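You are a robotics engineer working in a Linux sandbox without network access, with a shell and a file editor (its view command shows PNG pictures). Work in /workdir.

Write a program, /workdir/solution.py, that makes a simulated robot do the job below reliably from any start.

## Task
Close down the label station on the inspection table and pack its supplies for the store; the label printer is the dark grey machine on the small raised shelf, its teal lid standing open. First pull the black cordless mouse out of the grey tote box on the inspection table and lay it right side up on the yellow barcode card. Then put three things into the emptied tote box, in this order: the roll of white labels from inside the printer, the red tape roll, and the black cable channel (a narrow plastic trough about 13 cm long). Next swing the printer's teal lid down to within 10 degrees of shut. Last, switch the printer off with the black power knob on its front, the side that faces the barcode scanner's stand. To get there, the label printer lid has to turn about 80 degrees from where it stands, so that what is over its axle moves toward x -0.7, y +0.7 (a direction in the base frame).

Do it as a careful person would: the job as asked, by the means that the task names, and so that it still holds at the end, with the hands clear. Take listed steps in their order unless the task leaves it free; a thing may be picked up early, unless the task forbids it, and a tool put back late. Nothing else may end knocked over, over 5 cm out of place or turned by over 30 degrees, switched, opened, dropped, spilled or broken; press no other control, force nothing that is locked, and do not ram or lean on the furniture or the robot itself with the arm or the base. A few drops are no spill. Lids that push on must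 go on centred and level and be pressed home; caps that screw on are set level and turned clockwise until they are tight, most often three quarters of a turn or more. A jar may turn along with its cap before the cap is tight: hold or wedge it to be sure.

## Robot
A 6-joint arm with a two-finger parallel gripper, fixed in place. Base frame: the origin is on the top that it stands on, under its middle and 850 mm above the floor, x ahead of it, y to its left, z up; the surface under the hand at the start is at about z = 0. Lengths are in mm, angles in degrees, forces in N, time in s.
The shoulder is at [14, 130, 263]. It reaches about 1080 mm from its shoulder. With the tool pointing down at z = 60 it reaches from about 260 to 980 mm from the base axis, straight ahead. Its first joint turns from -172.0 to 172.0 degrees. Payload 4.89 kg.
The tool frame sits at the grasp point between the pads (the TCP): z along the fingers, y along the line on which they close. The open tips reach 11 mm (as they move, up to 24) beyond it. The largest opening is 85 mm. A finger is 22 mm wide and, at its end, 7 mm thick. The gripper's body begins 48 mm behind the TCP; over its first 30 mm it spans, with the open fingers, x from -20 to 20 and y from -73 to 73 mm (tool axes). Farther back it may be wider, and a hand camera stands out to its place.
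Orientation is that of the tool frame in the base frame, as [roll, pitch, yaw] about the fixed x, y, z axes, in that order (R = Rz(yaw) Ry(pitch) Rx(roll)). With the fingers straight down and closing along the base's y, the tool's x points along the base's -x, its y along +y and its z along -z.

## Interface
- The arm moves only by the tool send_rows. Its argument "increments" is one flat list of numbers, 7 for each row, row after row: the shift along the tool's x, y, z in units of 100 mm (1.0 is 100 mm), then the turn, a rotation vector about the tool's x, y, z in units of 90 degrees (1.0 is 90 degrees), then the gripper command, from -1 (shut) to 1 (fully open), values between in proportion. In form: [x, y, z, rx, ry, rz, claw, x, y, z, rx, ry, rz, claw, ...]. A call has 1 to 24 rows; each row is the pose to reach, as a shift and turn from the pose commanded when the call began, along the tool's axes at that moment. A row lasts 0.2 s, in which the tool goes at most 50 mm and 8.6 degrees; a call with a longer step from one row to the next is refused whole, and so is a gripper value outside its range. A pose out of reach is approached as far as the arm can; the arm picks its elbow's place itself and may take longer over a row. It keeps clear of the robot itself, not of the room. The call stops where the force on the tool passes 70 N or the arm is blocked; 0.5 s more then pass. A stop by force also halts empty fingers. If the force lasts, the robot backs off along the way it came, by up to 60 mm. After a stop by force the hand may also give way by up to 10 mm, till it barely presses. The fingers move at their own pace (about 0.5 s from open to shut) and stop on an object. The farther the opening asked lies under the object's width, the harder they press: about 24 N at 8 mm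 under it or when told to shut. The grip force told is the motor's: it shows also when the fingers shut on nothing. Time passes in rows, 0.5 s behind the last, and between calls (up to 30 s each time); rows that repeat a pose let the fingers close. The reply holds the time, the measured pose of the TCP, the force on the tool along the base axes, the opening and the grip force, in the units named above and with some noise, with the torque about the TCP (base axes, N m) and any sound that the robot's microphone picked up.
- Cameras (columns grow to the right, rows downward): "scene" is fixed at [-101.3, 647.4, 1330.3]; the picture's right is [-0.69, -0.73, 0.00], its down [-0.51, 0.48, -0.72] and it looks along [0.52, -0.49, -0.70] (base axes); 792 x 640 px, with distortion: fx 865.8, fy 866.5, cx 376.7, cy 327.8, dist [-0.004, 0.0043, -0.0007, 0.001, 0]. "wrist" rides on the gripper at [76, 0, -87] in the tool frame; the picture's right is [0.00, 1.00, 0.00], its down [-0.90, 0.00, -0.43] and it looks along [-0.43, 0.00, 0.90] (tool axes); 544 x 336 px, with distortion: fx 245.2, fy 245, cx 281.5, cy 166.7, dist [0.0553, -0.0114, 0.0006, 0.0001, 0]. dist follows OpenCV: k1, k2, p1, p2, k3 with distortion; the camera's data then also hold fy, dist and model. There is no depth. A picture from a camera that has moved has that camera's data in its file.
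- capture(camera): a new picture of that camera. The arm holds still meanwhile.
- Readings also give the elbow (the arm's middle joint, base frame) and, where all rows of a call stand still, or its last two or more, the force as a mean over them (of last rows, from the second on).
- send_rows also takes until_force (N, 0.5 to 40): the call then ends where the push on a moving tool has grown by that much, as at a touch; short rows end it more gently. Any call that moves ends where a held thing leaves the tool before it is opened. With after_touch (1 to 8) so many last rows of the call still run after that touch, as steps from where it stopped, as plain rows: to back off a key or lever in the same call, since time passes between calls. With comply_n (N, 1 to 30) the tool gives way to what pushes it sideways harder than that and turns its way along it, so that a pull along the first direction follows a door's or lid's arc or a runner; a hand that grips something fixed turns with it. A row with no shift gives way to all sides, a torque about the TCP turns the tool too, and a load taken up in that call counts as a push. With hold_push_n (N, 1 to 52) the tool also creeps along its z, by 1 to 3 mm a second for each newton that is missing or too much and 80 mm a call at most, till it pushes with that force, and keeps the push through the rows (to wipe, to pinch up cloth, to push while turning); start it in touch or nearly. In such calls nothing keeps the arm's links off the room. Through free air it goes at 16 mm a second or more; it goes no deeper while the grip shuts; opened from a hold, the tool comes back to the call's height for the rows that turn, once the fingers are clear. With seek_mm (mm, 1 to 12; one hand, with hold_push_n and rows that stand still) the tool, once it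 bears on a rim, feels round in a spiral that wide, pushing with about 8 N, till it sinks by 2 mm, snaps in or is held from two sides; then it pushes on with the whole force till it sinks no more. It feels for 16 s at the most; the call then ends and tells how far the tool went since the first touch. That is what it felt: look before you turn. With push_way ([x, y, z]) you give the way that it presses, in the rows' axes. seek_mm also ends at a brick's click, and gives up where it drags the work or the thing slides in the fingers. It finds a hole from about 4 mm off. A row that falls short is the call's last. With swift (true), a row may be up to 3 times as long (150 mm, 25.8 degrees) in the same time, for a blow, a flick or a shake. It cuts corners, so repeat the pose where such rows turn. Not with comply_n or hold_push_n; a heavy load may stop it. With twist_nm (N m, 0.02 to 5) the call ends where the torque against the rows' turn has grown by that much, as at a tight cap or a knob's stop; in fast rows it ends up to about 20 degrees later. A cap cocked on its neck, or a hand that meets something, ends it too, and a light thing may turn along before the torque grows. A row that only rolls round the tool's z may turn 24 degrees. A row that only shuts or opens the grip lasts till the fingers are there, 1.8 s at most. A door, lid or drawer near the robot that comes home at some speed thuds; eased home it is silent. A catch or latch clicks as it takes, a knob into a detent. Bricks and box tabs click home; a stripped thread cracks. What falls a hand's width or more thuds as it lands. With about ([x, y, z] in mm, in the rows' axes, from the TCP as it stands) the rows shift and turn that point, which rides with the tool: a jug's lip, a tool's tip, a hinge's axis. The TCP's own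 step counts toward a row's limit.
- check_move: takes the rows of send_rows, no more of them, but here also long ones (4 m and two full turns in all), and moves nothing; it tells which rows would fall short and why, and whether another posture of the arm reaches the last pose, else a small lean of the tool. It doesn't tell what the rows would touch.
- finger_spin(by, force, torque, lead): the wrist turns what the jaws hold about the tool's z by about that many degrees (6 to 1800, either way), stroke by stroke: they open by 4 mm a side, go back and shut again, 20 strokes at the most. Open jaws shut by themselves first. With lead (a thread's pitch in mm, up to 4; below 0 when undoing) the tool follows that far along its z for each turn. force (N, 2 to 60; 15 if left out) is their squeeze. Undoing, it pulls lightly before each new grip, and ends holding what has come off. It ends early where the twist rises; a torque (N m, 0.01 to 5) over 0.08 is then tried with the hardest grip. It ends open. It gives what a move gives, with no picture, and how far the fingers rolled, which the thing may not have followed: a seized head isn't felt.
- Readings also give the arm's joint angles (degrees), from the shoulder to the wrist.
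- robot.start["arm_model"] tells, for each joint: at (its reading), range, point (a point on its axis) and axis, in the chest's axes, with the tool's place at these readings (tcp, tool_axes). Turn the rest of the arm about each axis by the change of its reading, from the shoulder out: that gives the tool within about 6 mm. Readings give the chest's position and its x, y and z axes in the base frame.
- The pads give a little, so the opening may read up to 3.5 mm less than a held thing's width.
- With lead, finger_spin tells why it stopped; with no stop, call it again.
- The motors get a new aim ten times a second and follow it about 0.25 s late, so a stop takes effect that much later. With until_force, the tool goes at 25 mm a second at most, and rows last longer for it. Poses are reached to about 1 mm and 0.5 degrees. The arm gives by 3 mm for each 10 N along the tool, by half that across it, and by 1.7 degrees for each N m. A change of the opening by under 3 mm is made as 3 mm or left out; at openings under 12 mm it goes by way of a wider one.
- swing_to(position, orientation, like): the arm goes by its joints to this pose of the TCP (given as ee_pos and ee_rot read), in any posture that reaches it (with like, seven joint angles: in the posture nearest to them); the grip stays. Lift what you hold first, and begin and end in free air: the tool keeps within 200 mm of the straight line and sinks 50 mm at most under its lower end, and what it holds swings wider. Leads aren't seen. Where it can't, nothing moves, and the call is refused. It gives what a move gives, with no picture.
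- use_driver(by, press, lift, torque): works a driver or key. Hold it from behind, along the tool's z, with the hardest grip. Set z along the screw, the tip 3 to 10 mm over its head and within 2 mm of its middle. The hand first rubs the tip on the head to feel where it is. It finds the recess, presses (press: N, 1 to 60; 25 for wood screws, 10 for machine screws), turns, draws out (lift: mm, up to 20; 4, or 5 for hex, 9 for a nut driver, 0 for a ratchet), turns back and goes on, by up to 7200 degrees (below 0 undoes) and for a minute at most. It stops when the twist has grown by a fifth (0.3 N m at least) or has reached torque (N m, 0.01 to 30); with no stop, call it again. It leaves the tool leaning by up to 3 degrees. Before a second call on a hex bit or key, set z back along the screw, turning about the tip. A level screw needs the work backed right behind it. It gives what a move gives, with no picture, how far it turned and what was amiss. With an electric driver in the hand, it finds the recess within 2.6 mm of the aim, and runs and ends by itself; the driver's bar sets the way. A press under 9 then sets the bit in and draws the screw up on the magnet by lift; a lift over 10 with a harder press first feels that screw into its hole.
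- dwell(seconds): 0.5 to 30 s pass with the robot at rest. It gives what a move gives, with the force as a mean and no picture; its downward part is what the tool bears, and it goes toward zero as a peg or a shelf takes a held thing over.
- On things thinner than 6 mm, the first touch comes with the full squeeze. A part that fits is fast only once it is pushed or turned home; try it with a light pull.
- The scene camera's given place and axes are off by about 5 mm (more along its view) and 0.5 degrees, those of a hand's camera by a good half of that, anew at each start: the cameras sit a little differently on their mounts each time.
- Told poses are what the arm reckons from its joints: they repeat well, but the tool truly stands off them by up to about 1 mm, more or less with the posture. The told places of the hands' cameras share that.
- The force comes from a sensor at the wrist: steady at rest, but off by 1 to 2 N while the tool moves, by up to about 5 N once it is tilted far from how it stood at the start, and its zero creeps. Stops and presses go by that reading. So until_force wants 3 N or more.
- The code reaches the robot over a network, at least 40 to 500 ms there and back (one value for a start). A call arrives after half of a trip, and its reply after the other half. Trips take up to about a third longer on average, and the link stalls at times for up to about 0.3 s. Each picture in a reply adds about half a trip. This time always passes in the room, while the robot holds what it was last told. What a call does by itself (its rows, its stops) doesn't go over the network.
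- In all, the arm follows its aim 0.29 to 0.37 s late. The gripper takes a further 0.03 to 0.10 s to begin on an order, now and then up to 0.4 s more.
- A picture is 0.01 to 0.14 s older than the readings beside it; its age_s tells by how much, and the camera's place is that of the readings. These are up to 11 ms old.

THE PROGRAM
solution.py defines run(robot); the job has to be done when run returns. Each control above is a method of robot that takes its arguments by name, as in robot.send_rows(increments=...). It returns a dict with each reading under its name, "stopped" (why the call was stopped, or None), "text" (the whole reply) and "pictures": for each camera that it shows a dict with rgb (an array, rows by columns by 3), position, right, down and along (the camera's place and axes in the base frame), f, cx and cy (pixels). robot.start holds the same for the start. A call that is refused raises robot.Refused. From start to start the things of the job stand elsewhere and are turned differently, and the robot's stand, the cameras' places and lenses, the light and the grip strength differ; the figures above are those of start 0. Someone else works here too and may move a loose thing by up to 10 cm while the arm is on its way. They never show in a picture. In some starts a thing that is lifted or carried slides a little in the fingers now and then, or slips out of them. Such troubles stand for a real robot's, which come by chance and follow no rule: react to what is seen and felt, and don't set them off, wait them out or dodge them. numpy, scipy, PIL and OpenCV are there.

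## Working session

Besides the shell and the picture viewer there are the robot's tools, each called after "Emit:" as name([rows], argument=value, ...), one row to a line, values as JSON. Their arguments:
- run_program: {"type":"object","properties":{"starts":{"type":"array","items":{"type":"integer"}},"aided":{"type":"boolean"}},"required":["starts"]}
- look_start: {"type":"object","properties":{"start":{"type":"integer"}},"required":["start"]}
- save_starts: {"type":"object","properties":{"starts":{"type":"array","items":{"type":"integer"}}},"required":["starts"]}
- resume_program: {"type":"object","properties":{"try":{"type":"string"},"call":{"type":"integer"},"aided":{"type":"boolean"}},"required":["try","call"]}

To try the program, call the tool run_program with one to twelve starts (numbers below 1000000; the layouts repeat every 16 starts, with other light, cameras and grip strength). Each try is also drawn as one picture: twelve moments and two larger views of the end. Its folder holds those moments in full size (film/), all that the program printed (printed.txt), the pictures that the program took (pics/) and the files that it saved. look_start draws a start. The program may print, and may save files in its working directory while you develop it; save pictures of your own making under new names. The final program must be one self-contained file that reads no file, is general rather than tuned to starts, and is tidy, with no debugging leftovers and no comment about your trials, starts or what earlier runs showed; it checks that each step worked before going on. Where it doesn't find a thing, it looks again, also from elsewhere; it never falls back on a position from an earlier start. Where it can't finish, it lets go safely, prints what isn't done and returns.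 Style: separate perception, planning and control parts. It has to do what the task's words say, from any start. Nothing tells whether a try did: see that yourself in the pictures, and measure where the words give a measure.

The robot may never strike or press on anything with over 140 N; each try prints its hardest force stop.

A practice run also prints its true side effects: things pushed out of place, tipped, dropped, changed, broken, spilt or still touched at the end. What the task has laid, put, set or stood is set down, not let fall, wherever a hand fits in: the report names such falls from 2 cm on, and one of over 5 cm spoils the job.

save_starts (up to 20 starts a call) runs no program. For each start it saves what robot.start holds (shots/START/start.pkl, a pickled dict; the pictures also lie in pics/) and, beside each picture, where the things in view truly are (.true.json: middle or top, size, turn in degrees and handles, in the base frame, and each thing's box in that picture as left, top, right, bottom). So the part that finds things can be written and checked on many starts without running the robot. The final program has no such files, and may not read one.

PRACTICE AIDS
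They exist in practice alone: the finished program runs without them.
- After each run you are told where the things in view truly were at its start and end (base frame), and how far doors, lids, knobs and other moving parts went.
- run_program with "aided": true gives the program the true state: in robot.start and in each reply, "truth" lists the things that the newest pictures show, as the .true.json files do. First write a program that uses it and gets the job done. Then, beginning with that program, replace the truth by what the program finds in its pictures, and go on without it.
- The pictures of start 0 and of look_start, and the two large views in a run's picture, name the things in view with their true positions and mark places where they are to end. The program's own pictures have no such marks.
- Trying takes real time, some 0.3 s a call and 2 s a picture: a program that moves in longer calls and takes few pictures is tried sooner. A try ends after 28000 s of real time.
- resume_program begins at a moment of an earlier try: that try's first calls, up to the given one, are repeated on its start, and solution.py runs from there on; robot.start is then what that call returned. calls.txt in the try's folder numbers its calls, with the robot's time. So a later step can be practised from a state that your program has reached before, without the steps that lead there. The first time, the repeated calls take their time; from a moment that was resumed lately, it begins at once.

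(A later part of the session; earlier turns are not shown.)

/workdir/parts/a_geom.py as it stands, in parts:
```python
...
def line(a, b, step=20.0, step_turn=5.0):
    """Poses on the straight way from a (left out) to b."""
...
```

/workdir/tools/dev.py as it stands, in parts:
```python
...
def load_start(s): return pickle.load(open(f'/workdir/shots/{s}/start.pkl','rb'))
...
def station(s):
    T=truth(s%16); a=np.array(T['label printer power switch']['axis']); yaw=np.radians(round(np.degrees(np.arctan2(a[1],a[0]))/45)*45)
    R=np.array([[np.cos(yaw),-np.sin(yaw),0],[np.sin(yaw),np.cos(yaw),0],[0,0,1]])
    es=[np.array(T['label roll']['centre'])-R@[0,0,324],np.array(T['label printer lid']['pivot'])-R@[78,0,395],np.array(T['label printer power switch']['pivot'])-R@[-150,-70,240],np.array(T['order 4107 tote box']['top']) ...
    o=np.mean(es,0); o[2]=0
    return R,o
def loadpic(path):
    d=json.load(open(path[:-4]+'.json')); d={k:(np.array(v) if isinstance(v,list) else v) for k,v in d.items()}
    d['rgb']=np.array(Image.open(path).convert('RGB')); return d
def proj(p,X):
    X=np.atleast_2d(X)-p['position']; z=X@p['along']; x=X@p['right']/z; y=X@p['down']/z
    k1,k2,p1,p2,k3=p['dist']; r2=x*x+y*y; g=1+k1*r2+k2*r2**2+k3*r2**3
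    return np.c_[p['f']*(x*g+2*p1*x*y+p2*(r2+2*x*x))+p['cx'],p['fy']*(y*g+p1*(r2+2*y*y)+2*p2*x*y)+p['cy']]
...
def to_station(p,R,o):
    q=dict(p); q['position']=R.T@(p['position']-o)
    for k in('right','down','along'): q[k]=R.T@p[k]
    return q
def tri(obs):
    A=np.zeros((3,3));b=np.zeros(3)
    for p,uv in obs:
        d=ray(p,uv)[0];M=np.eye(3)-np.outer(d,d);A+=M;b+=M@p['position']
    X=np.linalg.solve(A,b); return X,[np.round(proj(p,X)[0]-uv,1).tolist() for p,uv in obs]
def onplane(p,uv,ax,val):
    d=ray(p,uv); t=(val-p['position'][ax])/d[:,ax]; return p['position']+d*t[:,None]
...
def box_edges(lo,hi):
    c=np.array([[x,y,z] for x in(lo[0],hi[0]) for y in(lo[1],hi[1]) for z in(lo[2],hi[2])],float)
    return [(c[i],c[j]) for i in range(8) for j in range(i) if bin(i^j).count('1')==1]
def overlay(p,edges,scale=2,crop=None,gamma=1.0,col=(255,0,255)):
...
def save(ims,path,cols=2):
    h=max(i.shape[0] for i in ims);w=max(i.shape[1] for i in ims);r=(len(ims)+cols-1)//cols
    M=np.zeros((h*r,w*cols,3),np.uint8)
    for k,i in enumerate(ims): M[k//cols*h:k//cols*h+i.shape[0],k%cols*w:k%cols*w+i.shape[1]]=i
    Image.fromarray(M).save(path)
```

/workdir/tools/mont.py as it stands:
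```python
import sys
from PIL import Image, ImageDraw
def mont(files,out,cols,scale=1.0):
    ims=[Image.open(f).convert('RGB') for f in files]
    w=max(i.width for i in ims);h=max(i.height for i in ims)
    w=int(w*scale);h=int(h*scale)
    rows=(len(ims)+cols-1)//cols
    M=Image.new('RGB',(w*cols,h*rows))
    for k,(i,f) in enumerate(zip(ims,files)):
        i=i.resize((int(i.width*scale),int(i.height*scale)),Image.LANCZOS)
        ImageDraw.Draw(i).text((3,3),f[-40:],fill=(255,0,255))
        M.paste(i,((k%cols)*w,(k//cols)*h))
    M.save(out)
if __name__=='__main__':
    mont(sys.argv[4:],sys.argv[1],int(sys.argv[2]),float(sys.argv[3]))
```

```bash
cd /workdir; ls runs/003_start1 runs/003_start1/pics | head -100 | tr '\n' ' '; head -c 1500 runs/003_start1/calls.txt; python3 tools/mont.py view/a.png 3 1 runs/003_start1/pics/*wrist.png; sed -n 4,20p runs/003_start1/printed.txt
```

```text
runs/003_start1: calls.txt film film.png pics printed.txt solution.py  runs/003_start1/pics: 000_scene.json 000_scene.png 000_wrist.json 000_wrist.png 004_wrist.json 004_wrist.png 007_wrist.json 007_wrist.png 008_scene.json 008_scene.png 010_wrist.json 010_wrist.png 013_wrist.json 013_wrist.png 014_scene.json 014_scene.png 018_wrist.json 018_wrist.png 021_wrist.json 021_wrist.png 022_scene.json 022_scene.png 024_wrist.json 024_wrist.png 026_scene.json 026_scene.png 030_wrist.json 030_wrist.png 031_scene.json 031_scene.png 035_wrist.json 035_wrist.png 036_scene.json 036_scene.png 039_wrist.json 039_wrist.png 041_wrist.json 041_wrist.png 045_wrist.json 045_wrist.png 047_scene.json 047_scene.png 049_wrist.json 049_wrist.png 053_wrist.json 053_wrist.png 054_scene.json 054_scene.png 056_wrist.json 056_wrist.png 059_wrist.json 059_wrist.png 1 6.1 s send_rows
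2 7.2 s send_rows
3 7.4 s capture
4 11.6 s send_rows
5 11.8 s capture
6 12.1 s capture
7 14.9 s send_rows
8 15.1 s capture
9 17.7 s send_rows
10 17.9 s capture
11 18.2 s capture
12 24.0 s send_rows
13 25.0 s send_rows
14 25.2 s capture
15 31.0 s send_rows
16 31.2 s capture
17 31.5 s capture
18 36.3 s send_rows
19 36.6 s capture
20 36.9 s capture
21 42.6 s send_rows
22 45.1 s send_rows
23 45.3 s capture
24 45.6 s capture
25 51.4 s send_rows
26 54.3 s send_rows
27 54.5 s capture
28 54.8 s capture
29 59.8 s send_rows
30 60.0 s capture
31 63.0 s send_rows
32 63.2 s capture
33 69.0 s send_rows
34 73.8 s send_rows
35 74.0 s capture
36 74.4 s capture
37 76.3 s send_rows
38 76.5 s capture
39 82.3 s send_rows
40 87.0 s send_rows
41 87.2 s capture
42 87.5 s capture
43 91.1 s send_rows
44 91.3 s capture
45 93.3 s send_rows
46 93.5 s capture
 t 7.2 err [-0.4  0.2  0.2] 0.1 F [-0.2, -0.7, -1.2] M [0.15, -0.03, -0.01] gap 85.1 0.0 q [  5. -45. 116.  81.  63.  79.] fk [0.6 0.1] None []
t: 7.2
ee_pos: [244.4, 260.5, 492.9]
ee_rot: [164.3, -23.9, 111.3]
contact_force: [-0.2, -0.7, -1.2]
mean force: [-0.13, -0.6, -1.08]
moment: [0.15, -0.03, -0.01]
finger_gap: 85.1
grasp_force: 0.0
joint angles: [5.1, -44.9, 0.0, 116.3, 81.2, 63.2, 79.4]
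elbow: [-238.8, -19.9, 564.2]
joints allow a turn about the tool's z of: [90.0, -250.0]
chest position: [-0.2, 0.2, 263.1]
chest axes: [[1.0, 0.0, 0.0], [0.0, 1.0, 0.0], [0.0, 0.0, 1.0]]
dict_keys(['stopped', 'text', 't', 'ee_pos', 'ee_rot', 'contact_force', 'mean force', 'moment', 'finger_gap', 'grasp_force', 'joint angles', 'elbow', "joints allow a turn about the tool's z of", 'chest position', 'chest axes', 'truth', 'pictures'])
see (-260, -285, 300) (-260, -285, 0) 39
goal q [ 29.  13. 113. 101.  84.  14.] clear [48. 55.]
```

View /workdir/view/a.png

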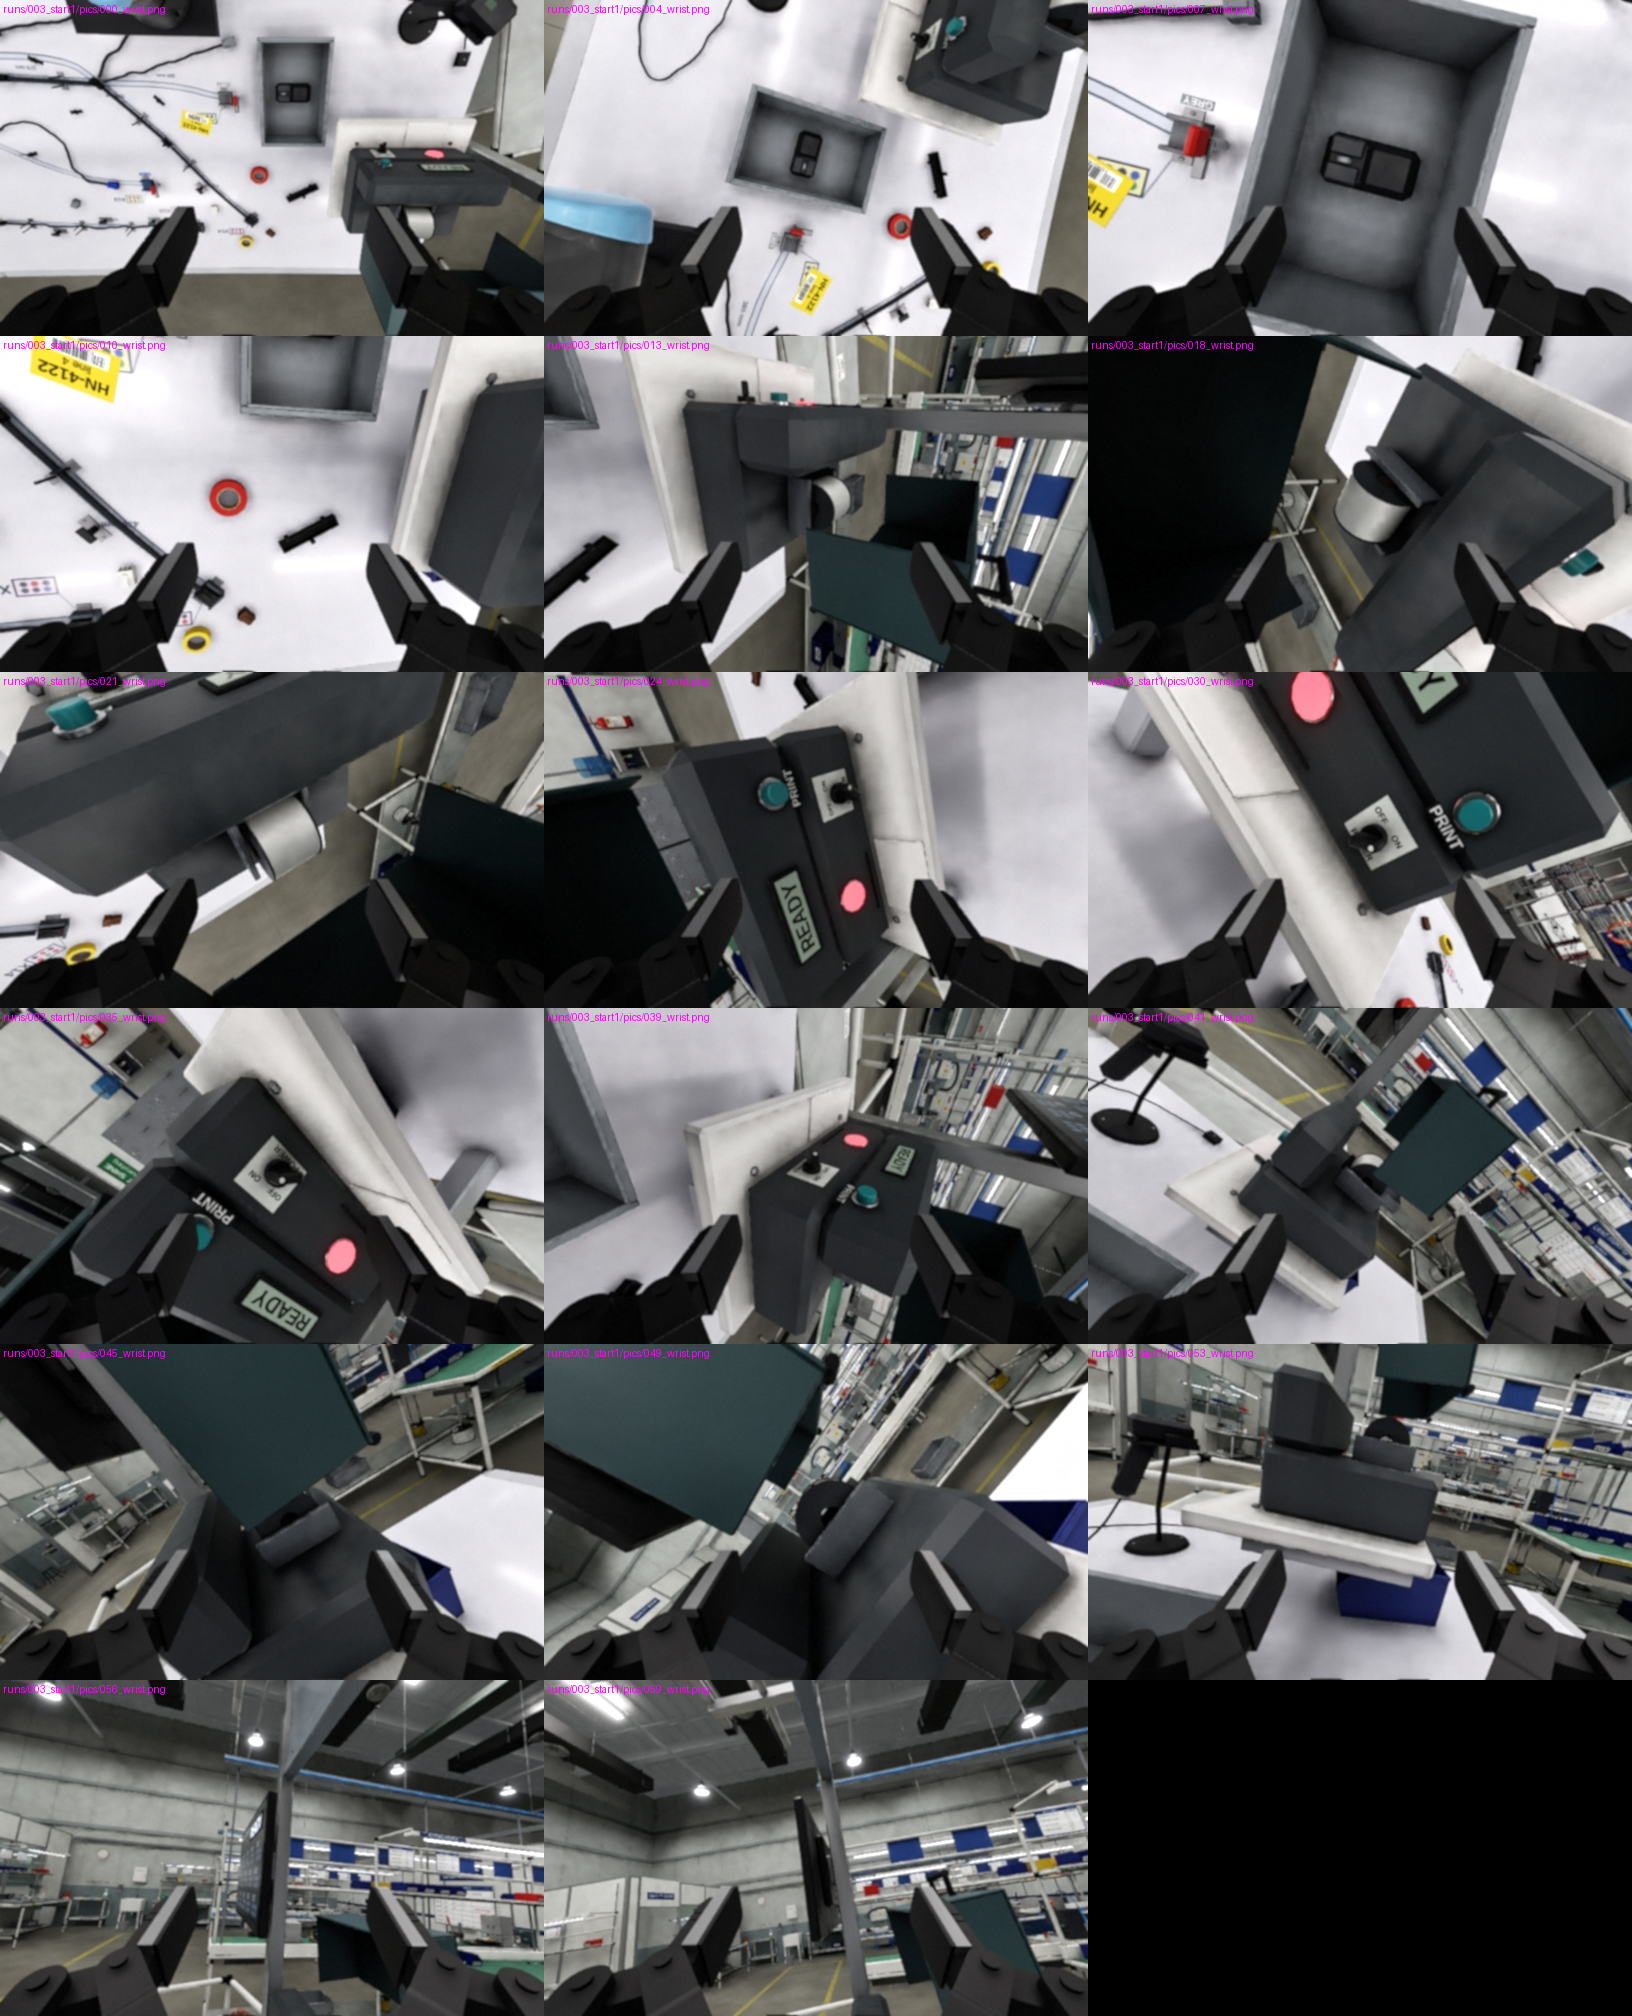

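```bash
cd /workdir; cat >> tools/dev.py <<'E'
def virt(p,target,f=700,size=(700,560),up=(0,0,1)):
    a=np.subtract(target,p['position']);a/=np.linalg.norm(a);r=np.cross(a,up);r/=np.linalg.norm(r);d=np.cross(a,r)
    q=dict(position=p['position'],along=a,right=r,down=d,f=f,fy=f,cx=size[0]/2,cy=size[1]/2,dist=np.zeros(5))
    x,y=np.meshgrid(np.arange(size[0]),np.arange(size[1]))
    D=((x-q['cx'])/f)[...,None]*r+((y-q['cy'])/f)[...,None]*d+a
    uv=proj(p,D.reshape(-1,3)*100+p['position']).reshape(size[1],size[0],2).astype(np.float32)
    q['rgb']=cv2.remap(p['rgb'],uv[...,0],uv[...,1],cv2.INTER_CUBIC);return q
def ortho(p,ax,val,lo,hi,sc=3,gamma=.5,grid=20):
    """picture projected on the plane X[ax]=val; lo/hi: (horizontal, vertical) ranges"""
    o=[i for i in range(3) if i!=ax]
    h=np.arange(lo[0],hi[0],1/sc);v=np.arange(hi[1],lo[1],-1/sc);H,V=np.meshgrid(h,v);X=np.zeros(H.shape+(3,));X[...,ax]=val;X[...,o[0]]=H;X[...,o[1]]=V
    uv=proj(p,X.reshape(-1,3)).reshape(H.shape+(2,)).astype(np.float32)
    im=cv2.remap((255*(p['rgb']/255.)**gamma).astype(np.uint8),uv[...,0],uv[...,1],cv2.INTER_CUBIC)
    ov=im.copy()
    for g in range(int(np.ceil(lo[0]/grid))*grid,hi[0],grid):
        x=int((g-lo[0])*sc);cv2.line(ov,(x,0),(x,im.shape[0]),(255,255,0),1);cv2.putText(im,str(g),(x+1,10),0,.35,(255,0,255),1)
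    for g in range(int(np.ceil(lo[1]/grid))*grid,hi[1],grid):
        y=int((hi[1]-g)*sc);cv2.line(ov,(0,y),(im.shape[1],y),(255,255,0),1);cv2.putText(im,str(g),(0,y-1),0,.35,(255,0,255),1)
    return cv2.addWeighted(im,.8,ov,.2,0)
def rp(run,n,s,cam='wrist'):
    return to_station(loadpic(f'/workdir/runs/{run}/pics/{n:03d}_{cam}.png'),*station(s))
E
cat > /tmp/t.py <<'E'
import sys; sys.path.insert(0,'/workdir/tools')
from dev import *
P=lambda n:rp('003_start1',n,1)
save([ortho(P(53),1,-140,(-220,120),(140,560),2),ortho(P(41),1,-140,(-220,220),(140,660),2),ortho(P(49),1,-30,(-90,260),(90,400),4),ortho(P(53),1,-30,(-90,260),(90,400),4)],'view/a.png',2)
E
python3 /tmp/t.py
```

```text
(no output)
```

View /workdir/view/a.png

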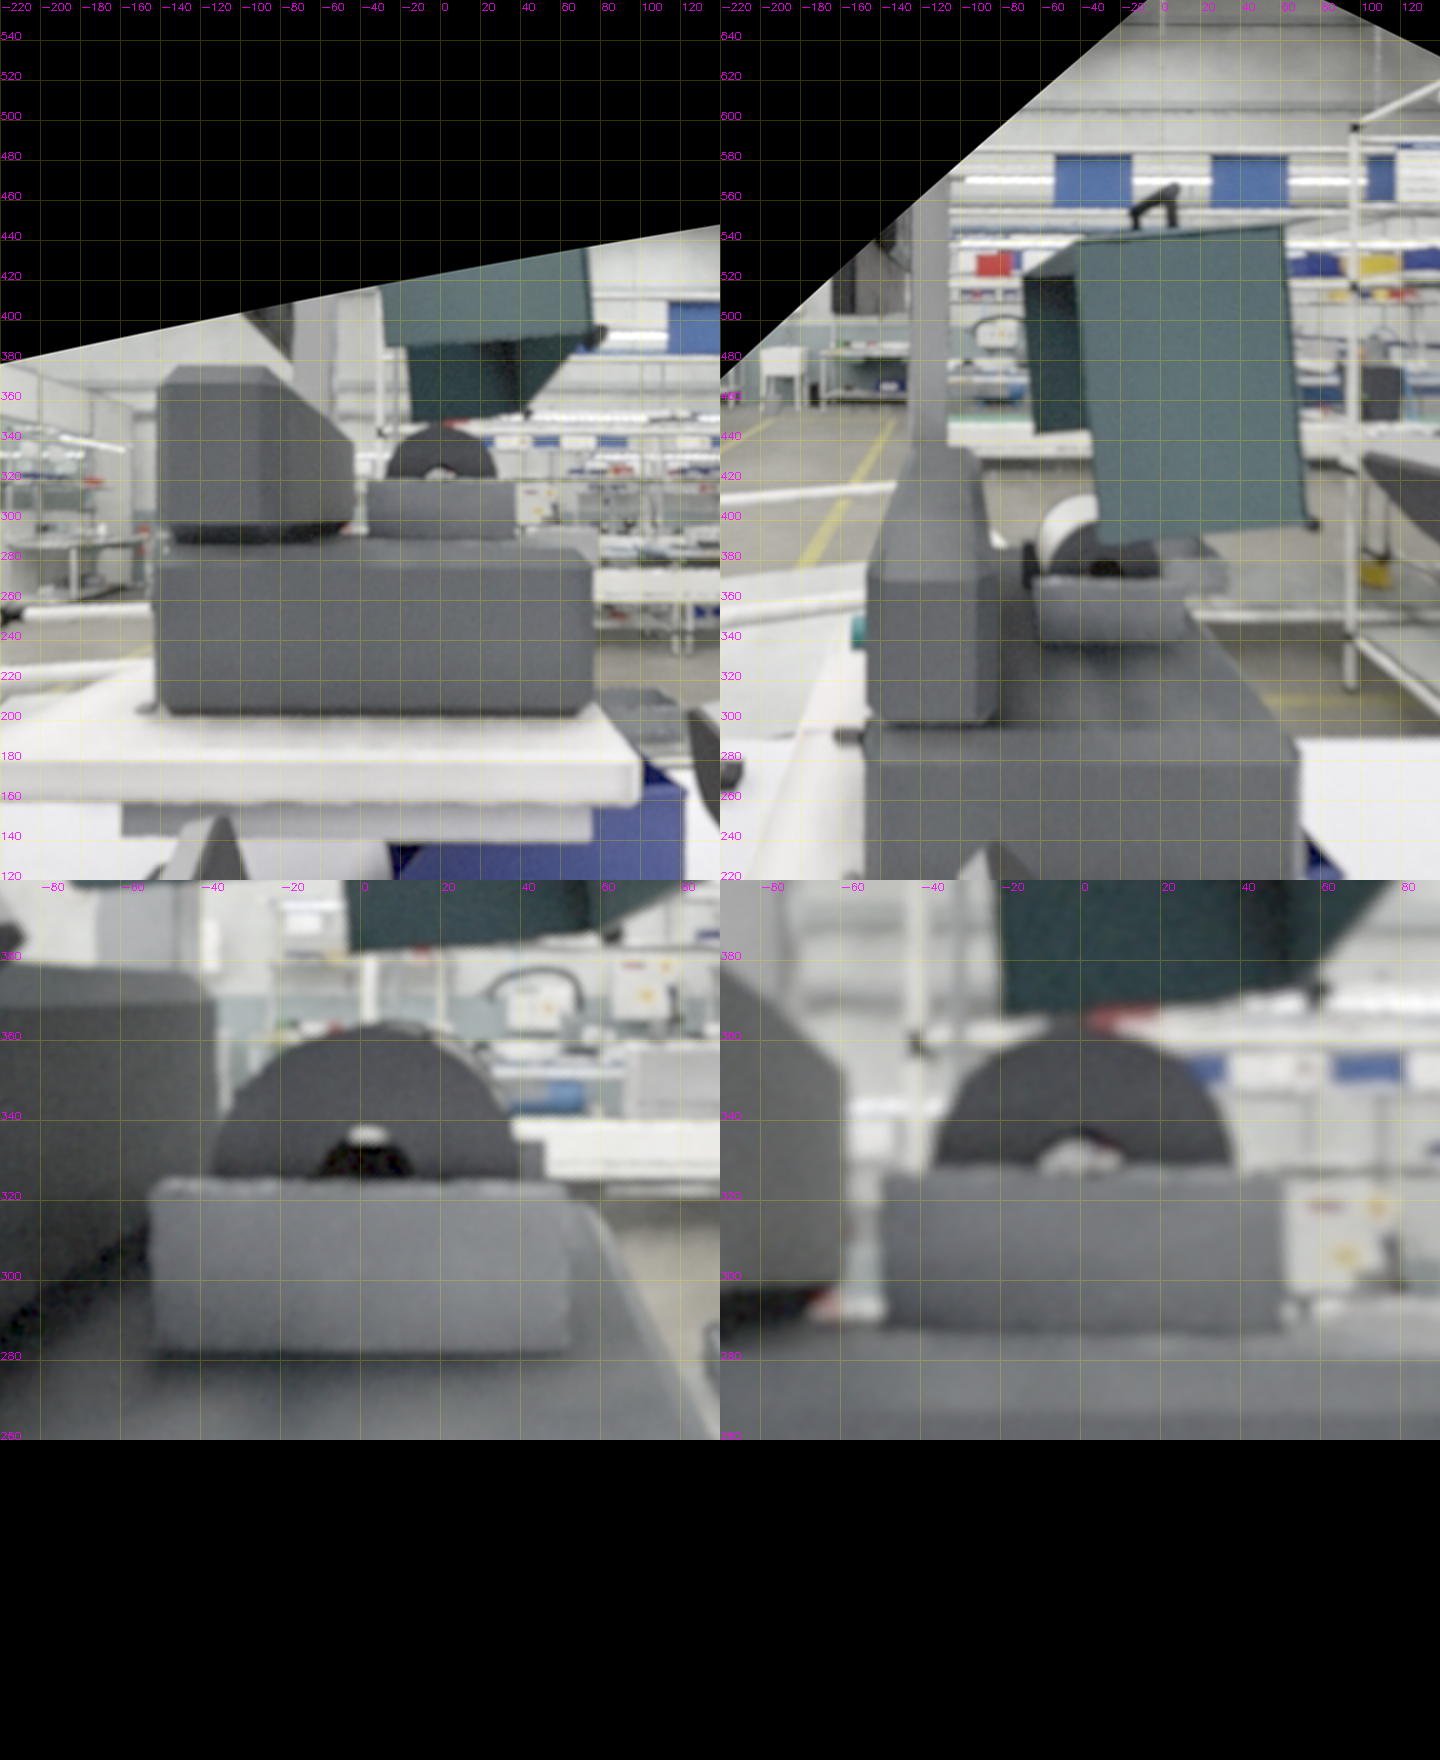

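```bash
cd /workdir; cat > /tmp/t.py <<'E'
import sys; sys.path.insert(0,'/workdir/tools')
from dev import *
P=lambda n:rp('003_start1',n,1)
save([ortho(P(24),0,-150,(-160,180),(160,400),2.4),ortho(P(30),0,-150,(-130,200),(-10,300),6,grid=10),ortho(P(35),0,-150,(-130,200),(-10,300),6,grid=10),ortho(P(39),0,-150,(-130,200),(-10,300),6,grid=10)],'view/a.png',2)
E
python3 /tmp/t.py
```

```text
(no output)
```

View /workdir/view/a.png

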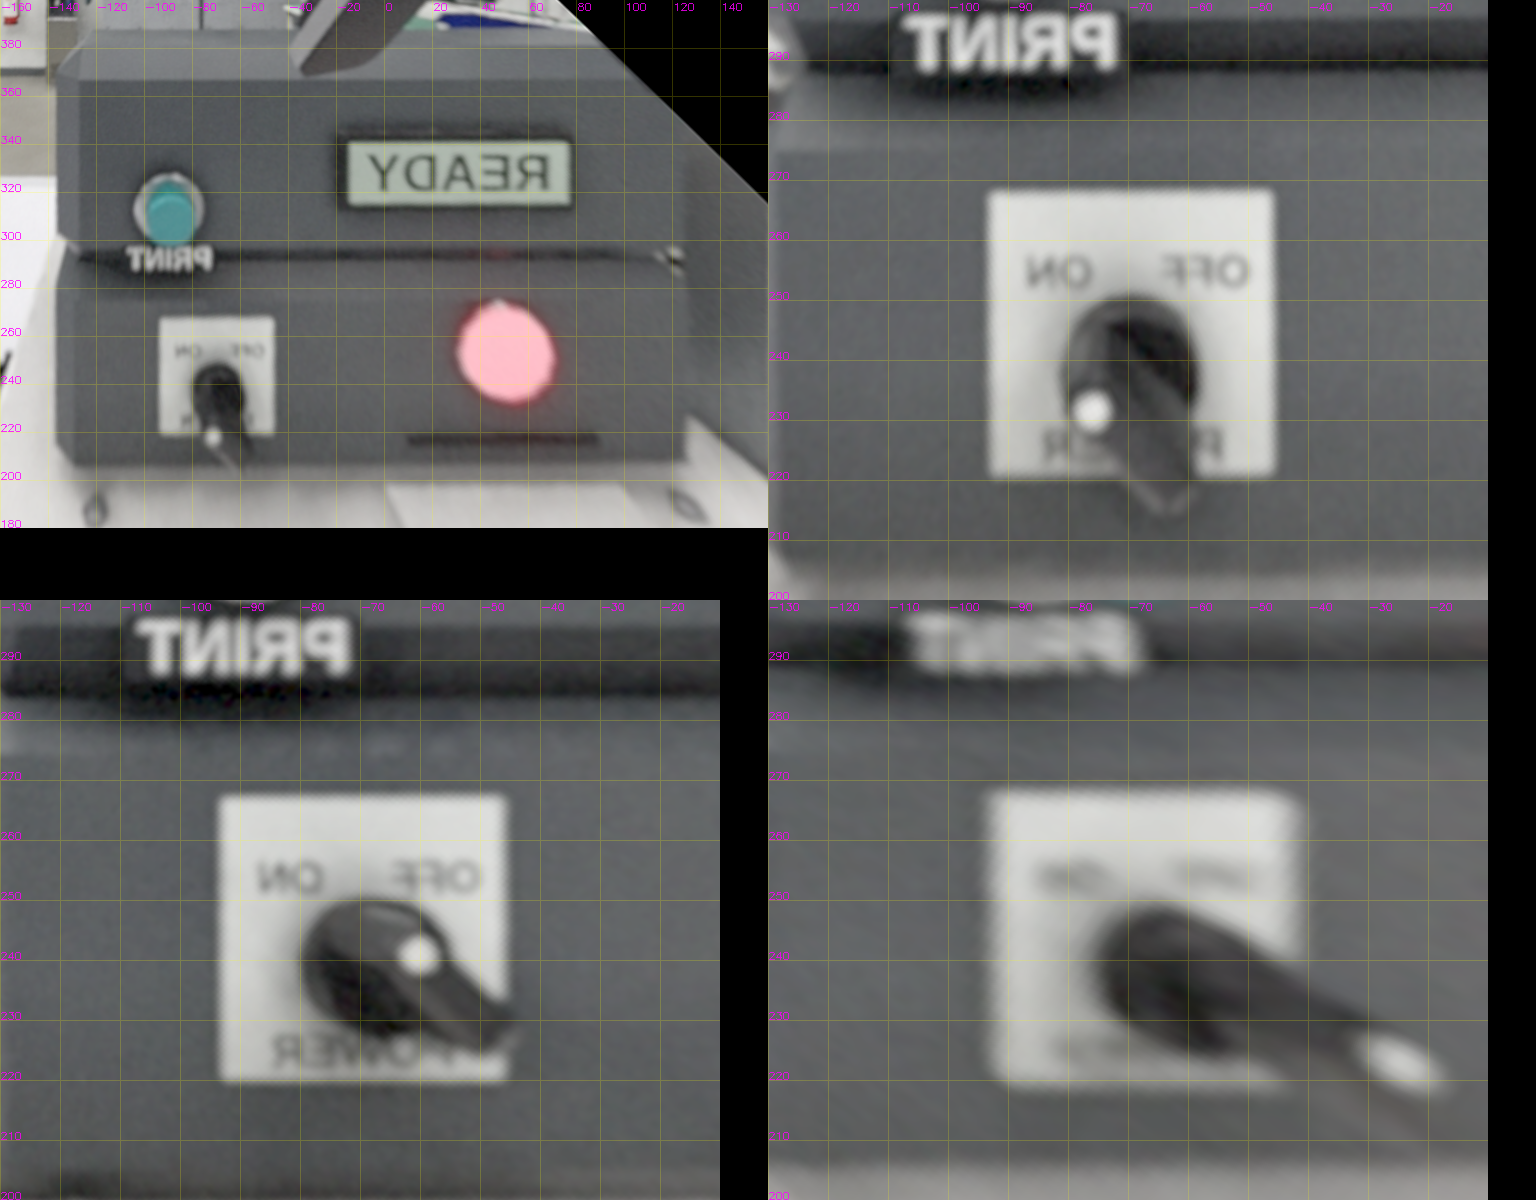

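```bash
cd /workdir; cat > /tmp/t.py <<'E'
import sys; sys.path.insert(0,'/workdir/tools')
from dev import *
np.set_printoptions(precision=1,suppress=True)
P=lambda n:rp('003_start1',n,1)
def T(*obs):
    return tri([(P(n),proj(P(n),X)[0]) for n,X in obs])
print('dot',T((30,(-150,-76,231.5)),(35,(-150,-60.3,240.7)),(24,(-150,-71,218)),(39,(-150,-24.5,223.5))))
print('blade end',T((30,(-150,-61,216)),(35,(-150,-46.5,226.5))))
print('handle R',T((41,(8,-140,567)),(13,onplane(P(13),[(441,220)],1,-140)[0])))
save([ortho(P(4),2,200,(-300,-220),(120,200),1.7),ortho(P(0),2,200,(-300,-220),(120,200),1.7),ortho(P(4),2,115,(-440,-420),(-80,-150),2),ortho(P(7),2,115,(-440,-420),(-80,-150),2)],'view/a.png',2)
E
python3 /tmp/t.py
```

```text
dot (array([-177.3,  -75. ,  246.1]), [[-0.4, 0.3], [-0.4, 1.2], [-0.3, 0.1], [-0.7, -0.0]])
blade end (array([-175.5,  -62.3,  232.5]), [[0.4, -0.0], [0.4, -0.1]])
handle R (array([ 61.8,  55.2, 587.3]), [[-15.3, 3.3], [14.8, 14.4]])
```

View /workdir/view/a.png

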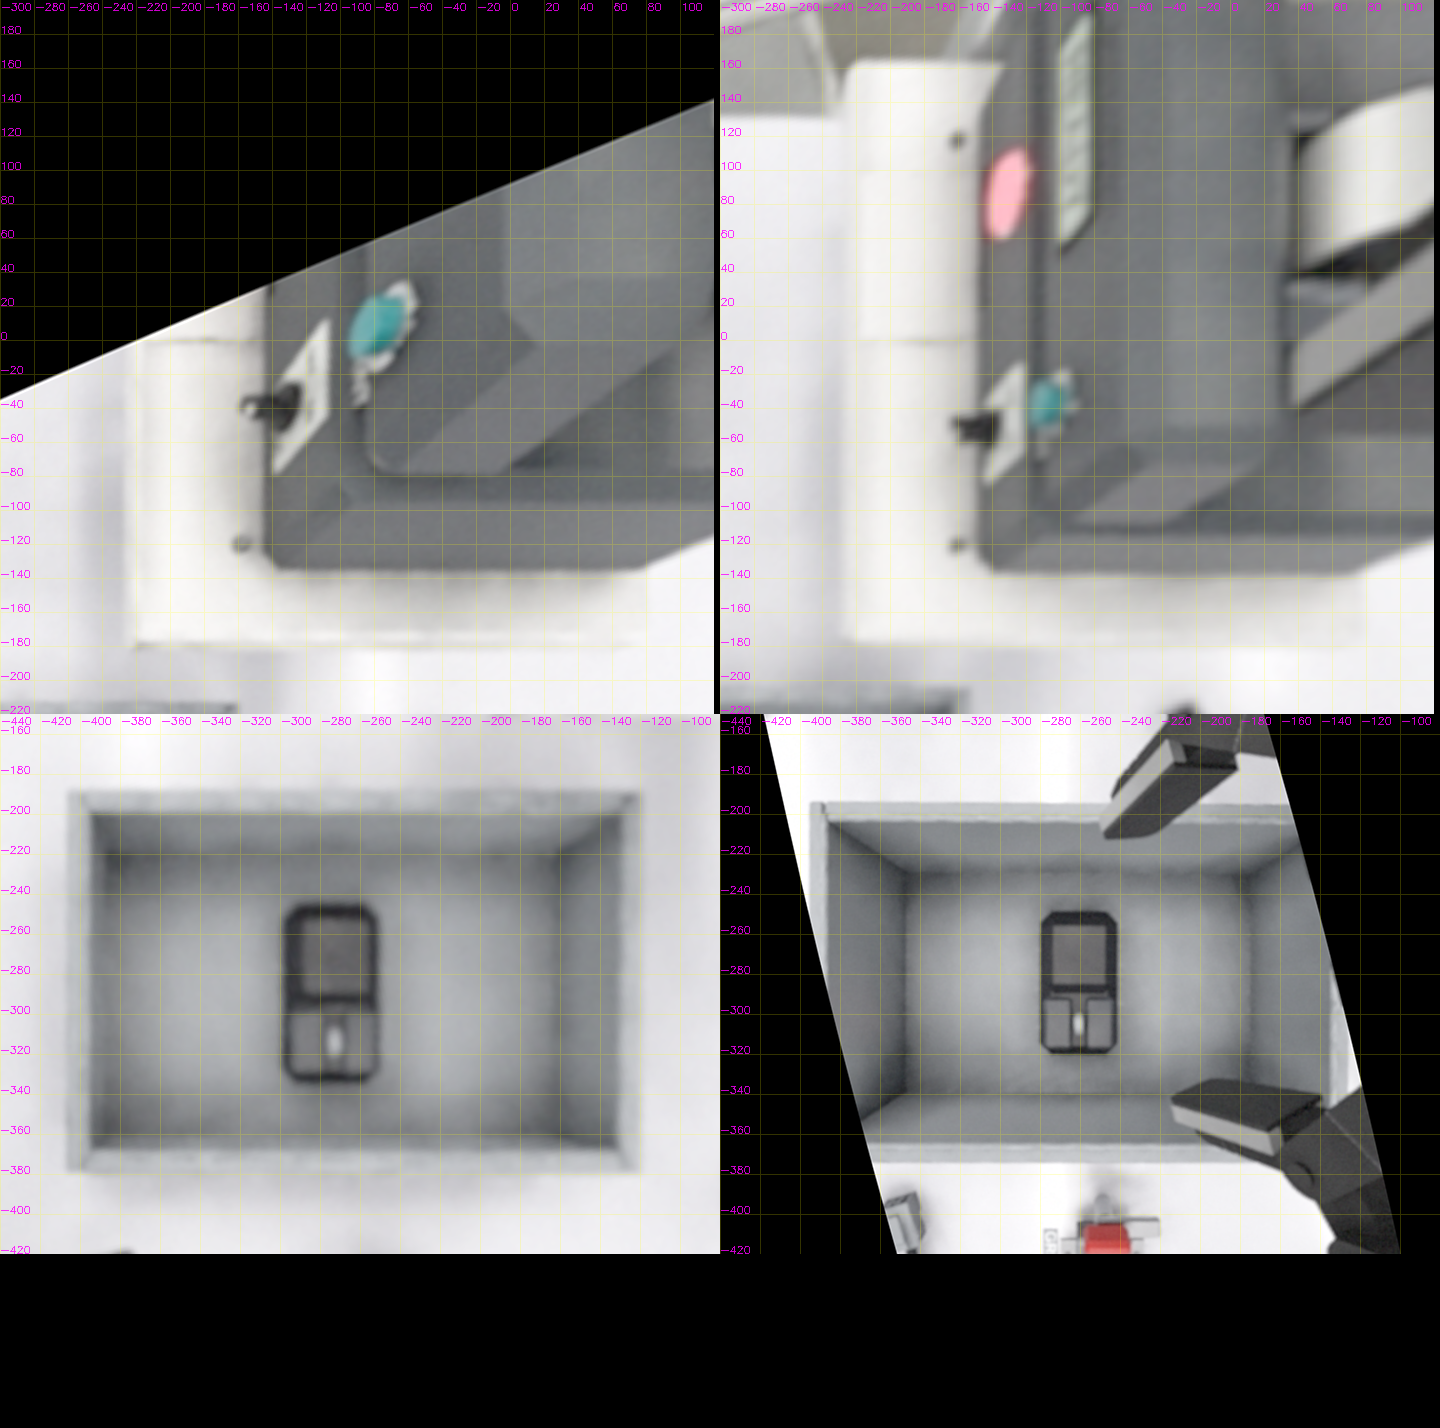

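```bash
cd /workdir; cat > /tmp/t.py <<'E'
import sys; sys.path.insert(0,'/workdir/tools')
from dev import *
np.set_printoptions(precision=1,suppress=True)
P=lambda n:rp('003_start1',n,1)
save([ortho(P(n),1,50,(-300,440),(80,1000),1.4,grid=40) for n in (56,59,39,13,41,45)],'view/a.png',3)
E
python3 /tmp/t.py
```

```text
(no output)
```

View /workdir/view/a.png

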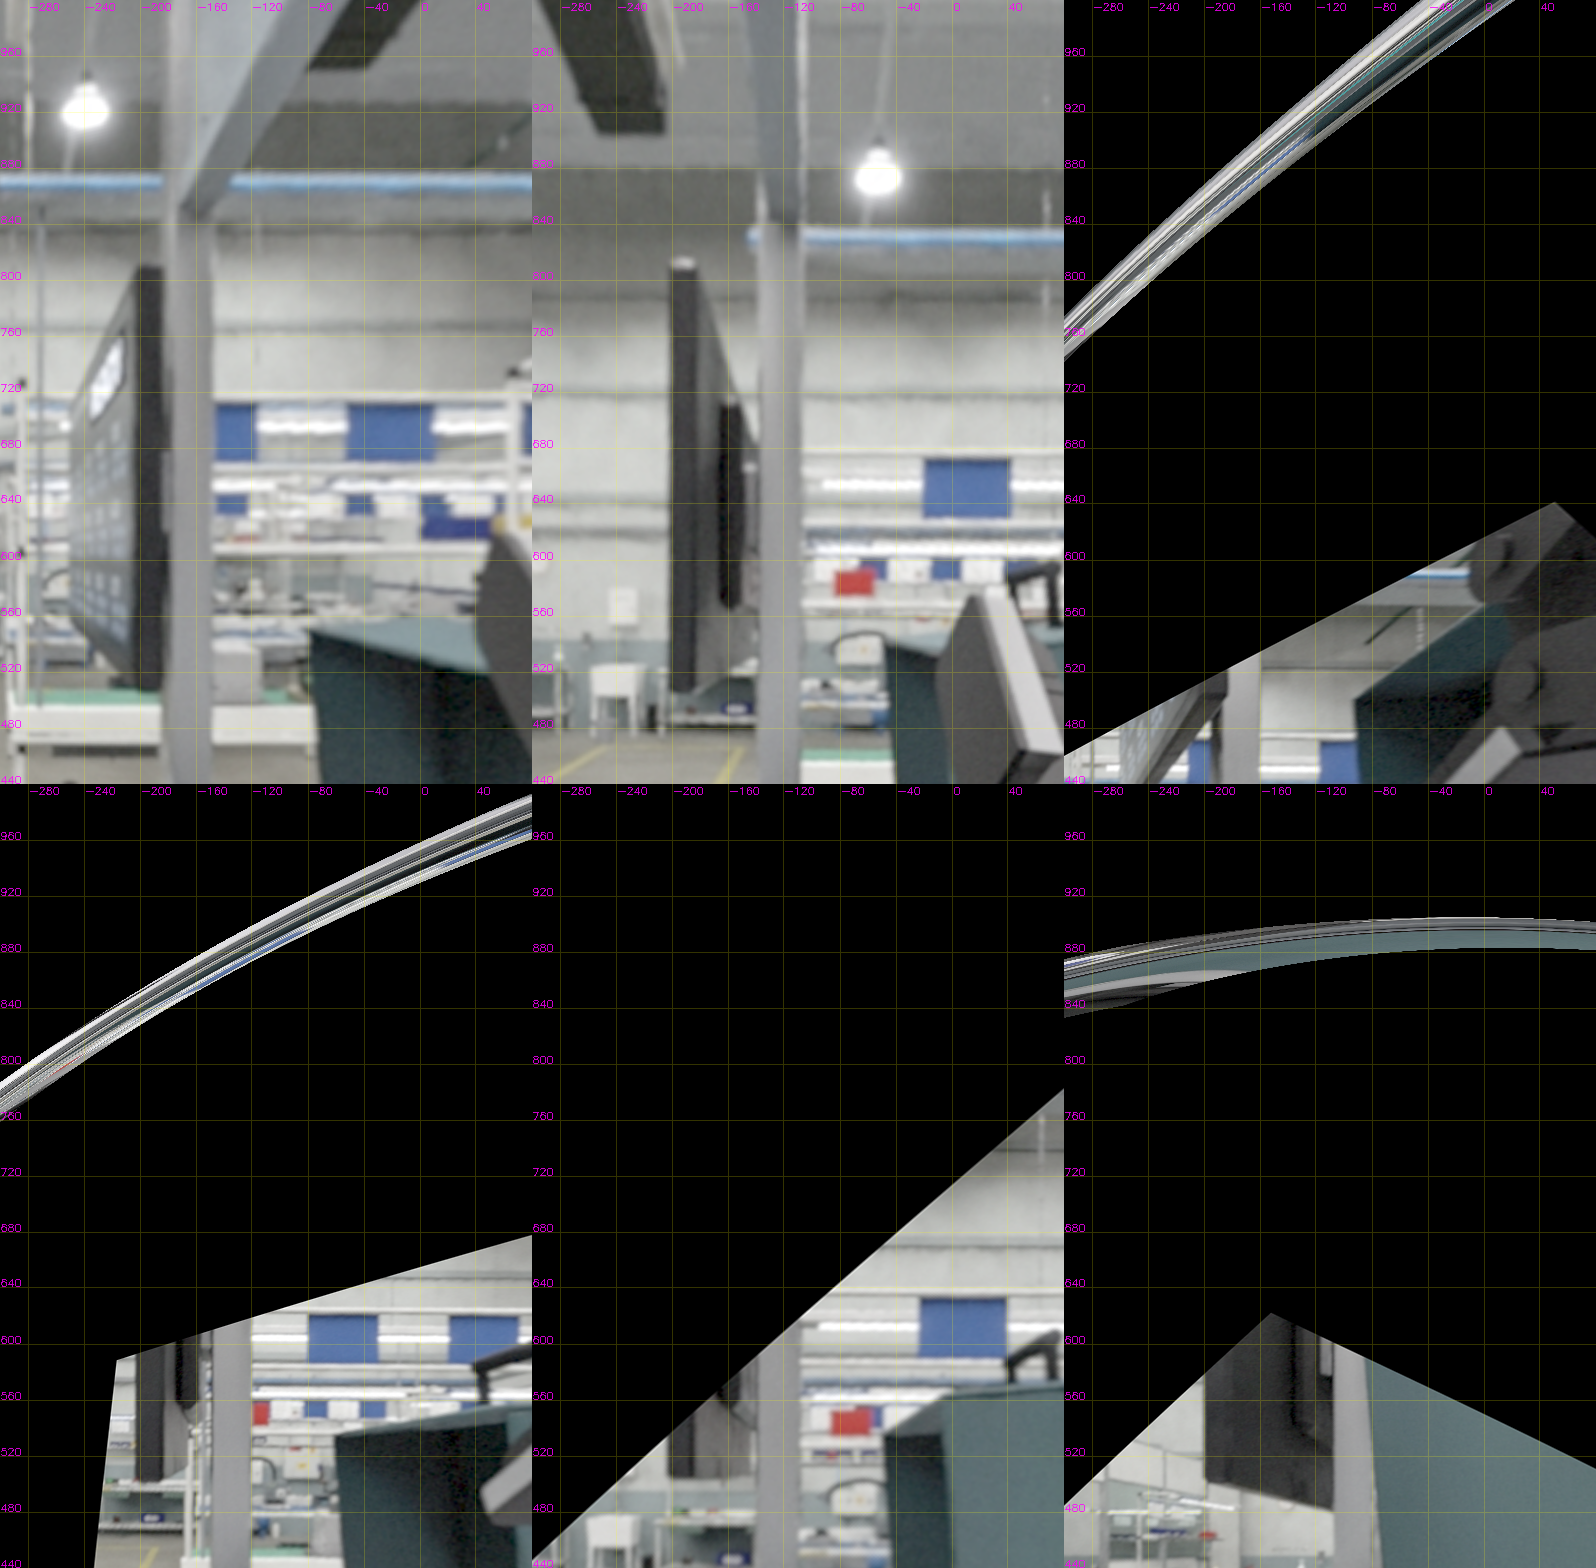

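```bash
cd /workdir; cat > /tmp/t.py <<'E'
import sys; sys.path.insert(0,'/workdir/tools')
from dev import *
np.set_printoptions(precision=1,suppress=True)
P=lambda n:rp('003_start1',n,1)
def obox(c,h,yaw):
    R=np.array([[np.cos(yaw),-np.sin(yaw),0],[np.sin(yaw),np.cos(yaw),0],[0,0,1]])
    return [(R@a+c,R@b+c) for a,b in box_edges(-np.array(h),h)]
E=obox(np.array([-452.5,49.5,194]),[60,29,81],np.radians(-125))
E+=box_edges((15,-45,0),(175,60,75))
E+=box_edges((-227,-177,180),(83,166,200))
E+=box_edges((-409,-384,0),(-111,-186,97))
W=lambda s:to_station(load_start(s)['pictures']['wrist'],*station(s))
def B(s,e):
    R,o=station(s);return [(R.T@(a-o),R.T@(b-o)) for a,b in e]
St=box_edges((-160,-210,100),(165,125,105))+box_edges((-150,-215,100),(-25,-105,960))
save([overlay(P(41),E,2,(0,0,400,336),.6),overlay(P(53),E,2,(0,0,420,336),.6),overlay(W(14),E,2,(144,0,544,336),.6),overlay(P(45),E,2,(144,0,544,336),.6),overlay(W(11),E+B(11,St),2,(0,0,420,200),.6),overlay(W(7),E+B(7,St),2,(0,0,420,200),.6)],'view/a.png',2)
E
python3 /tmp/t.py
```

```text
(no output)
```

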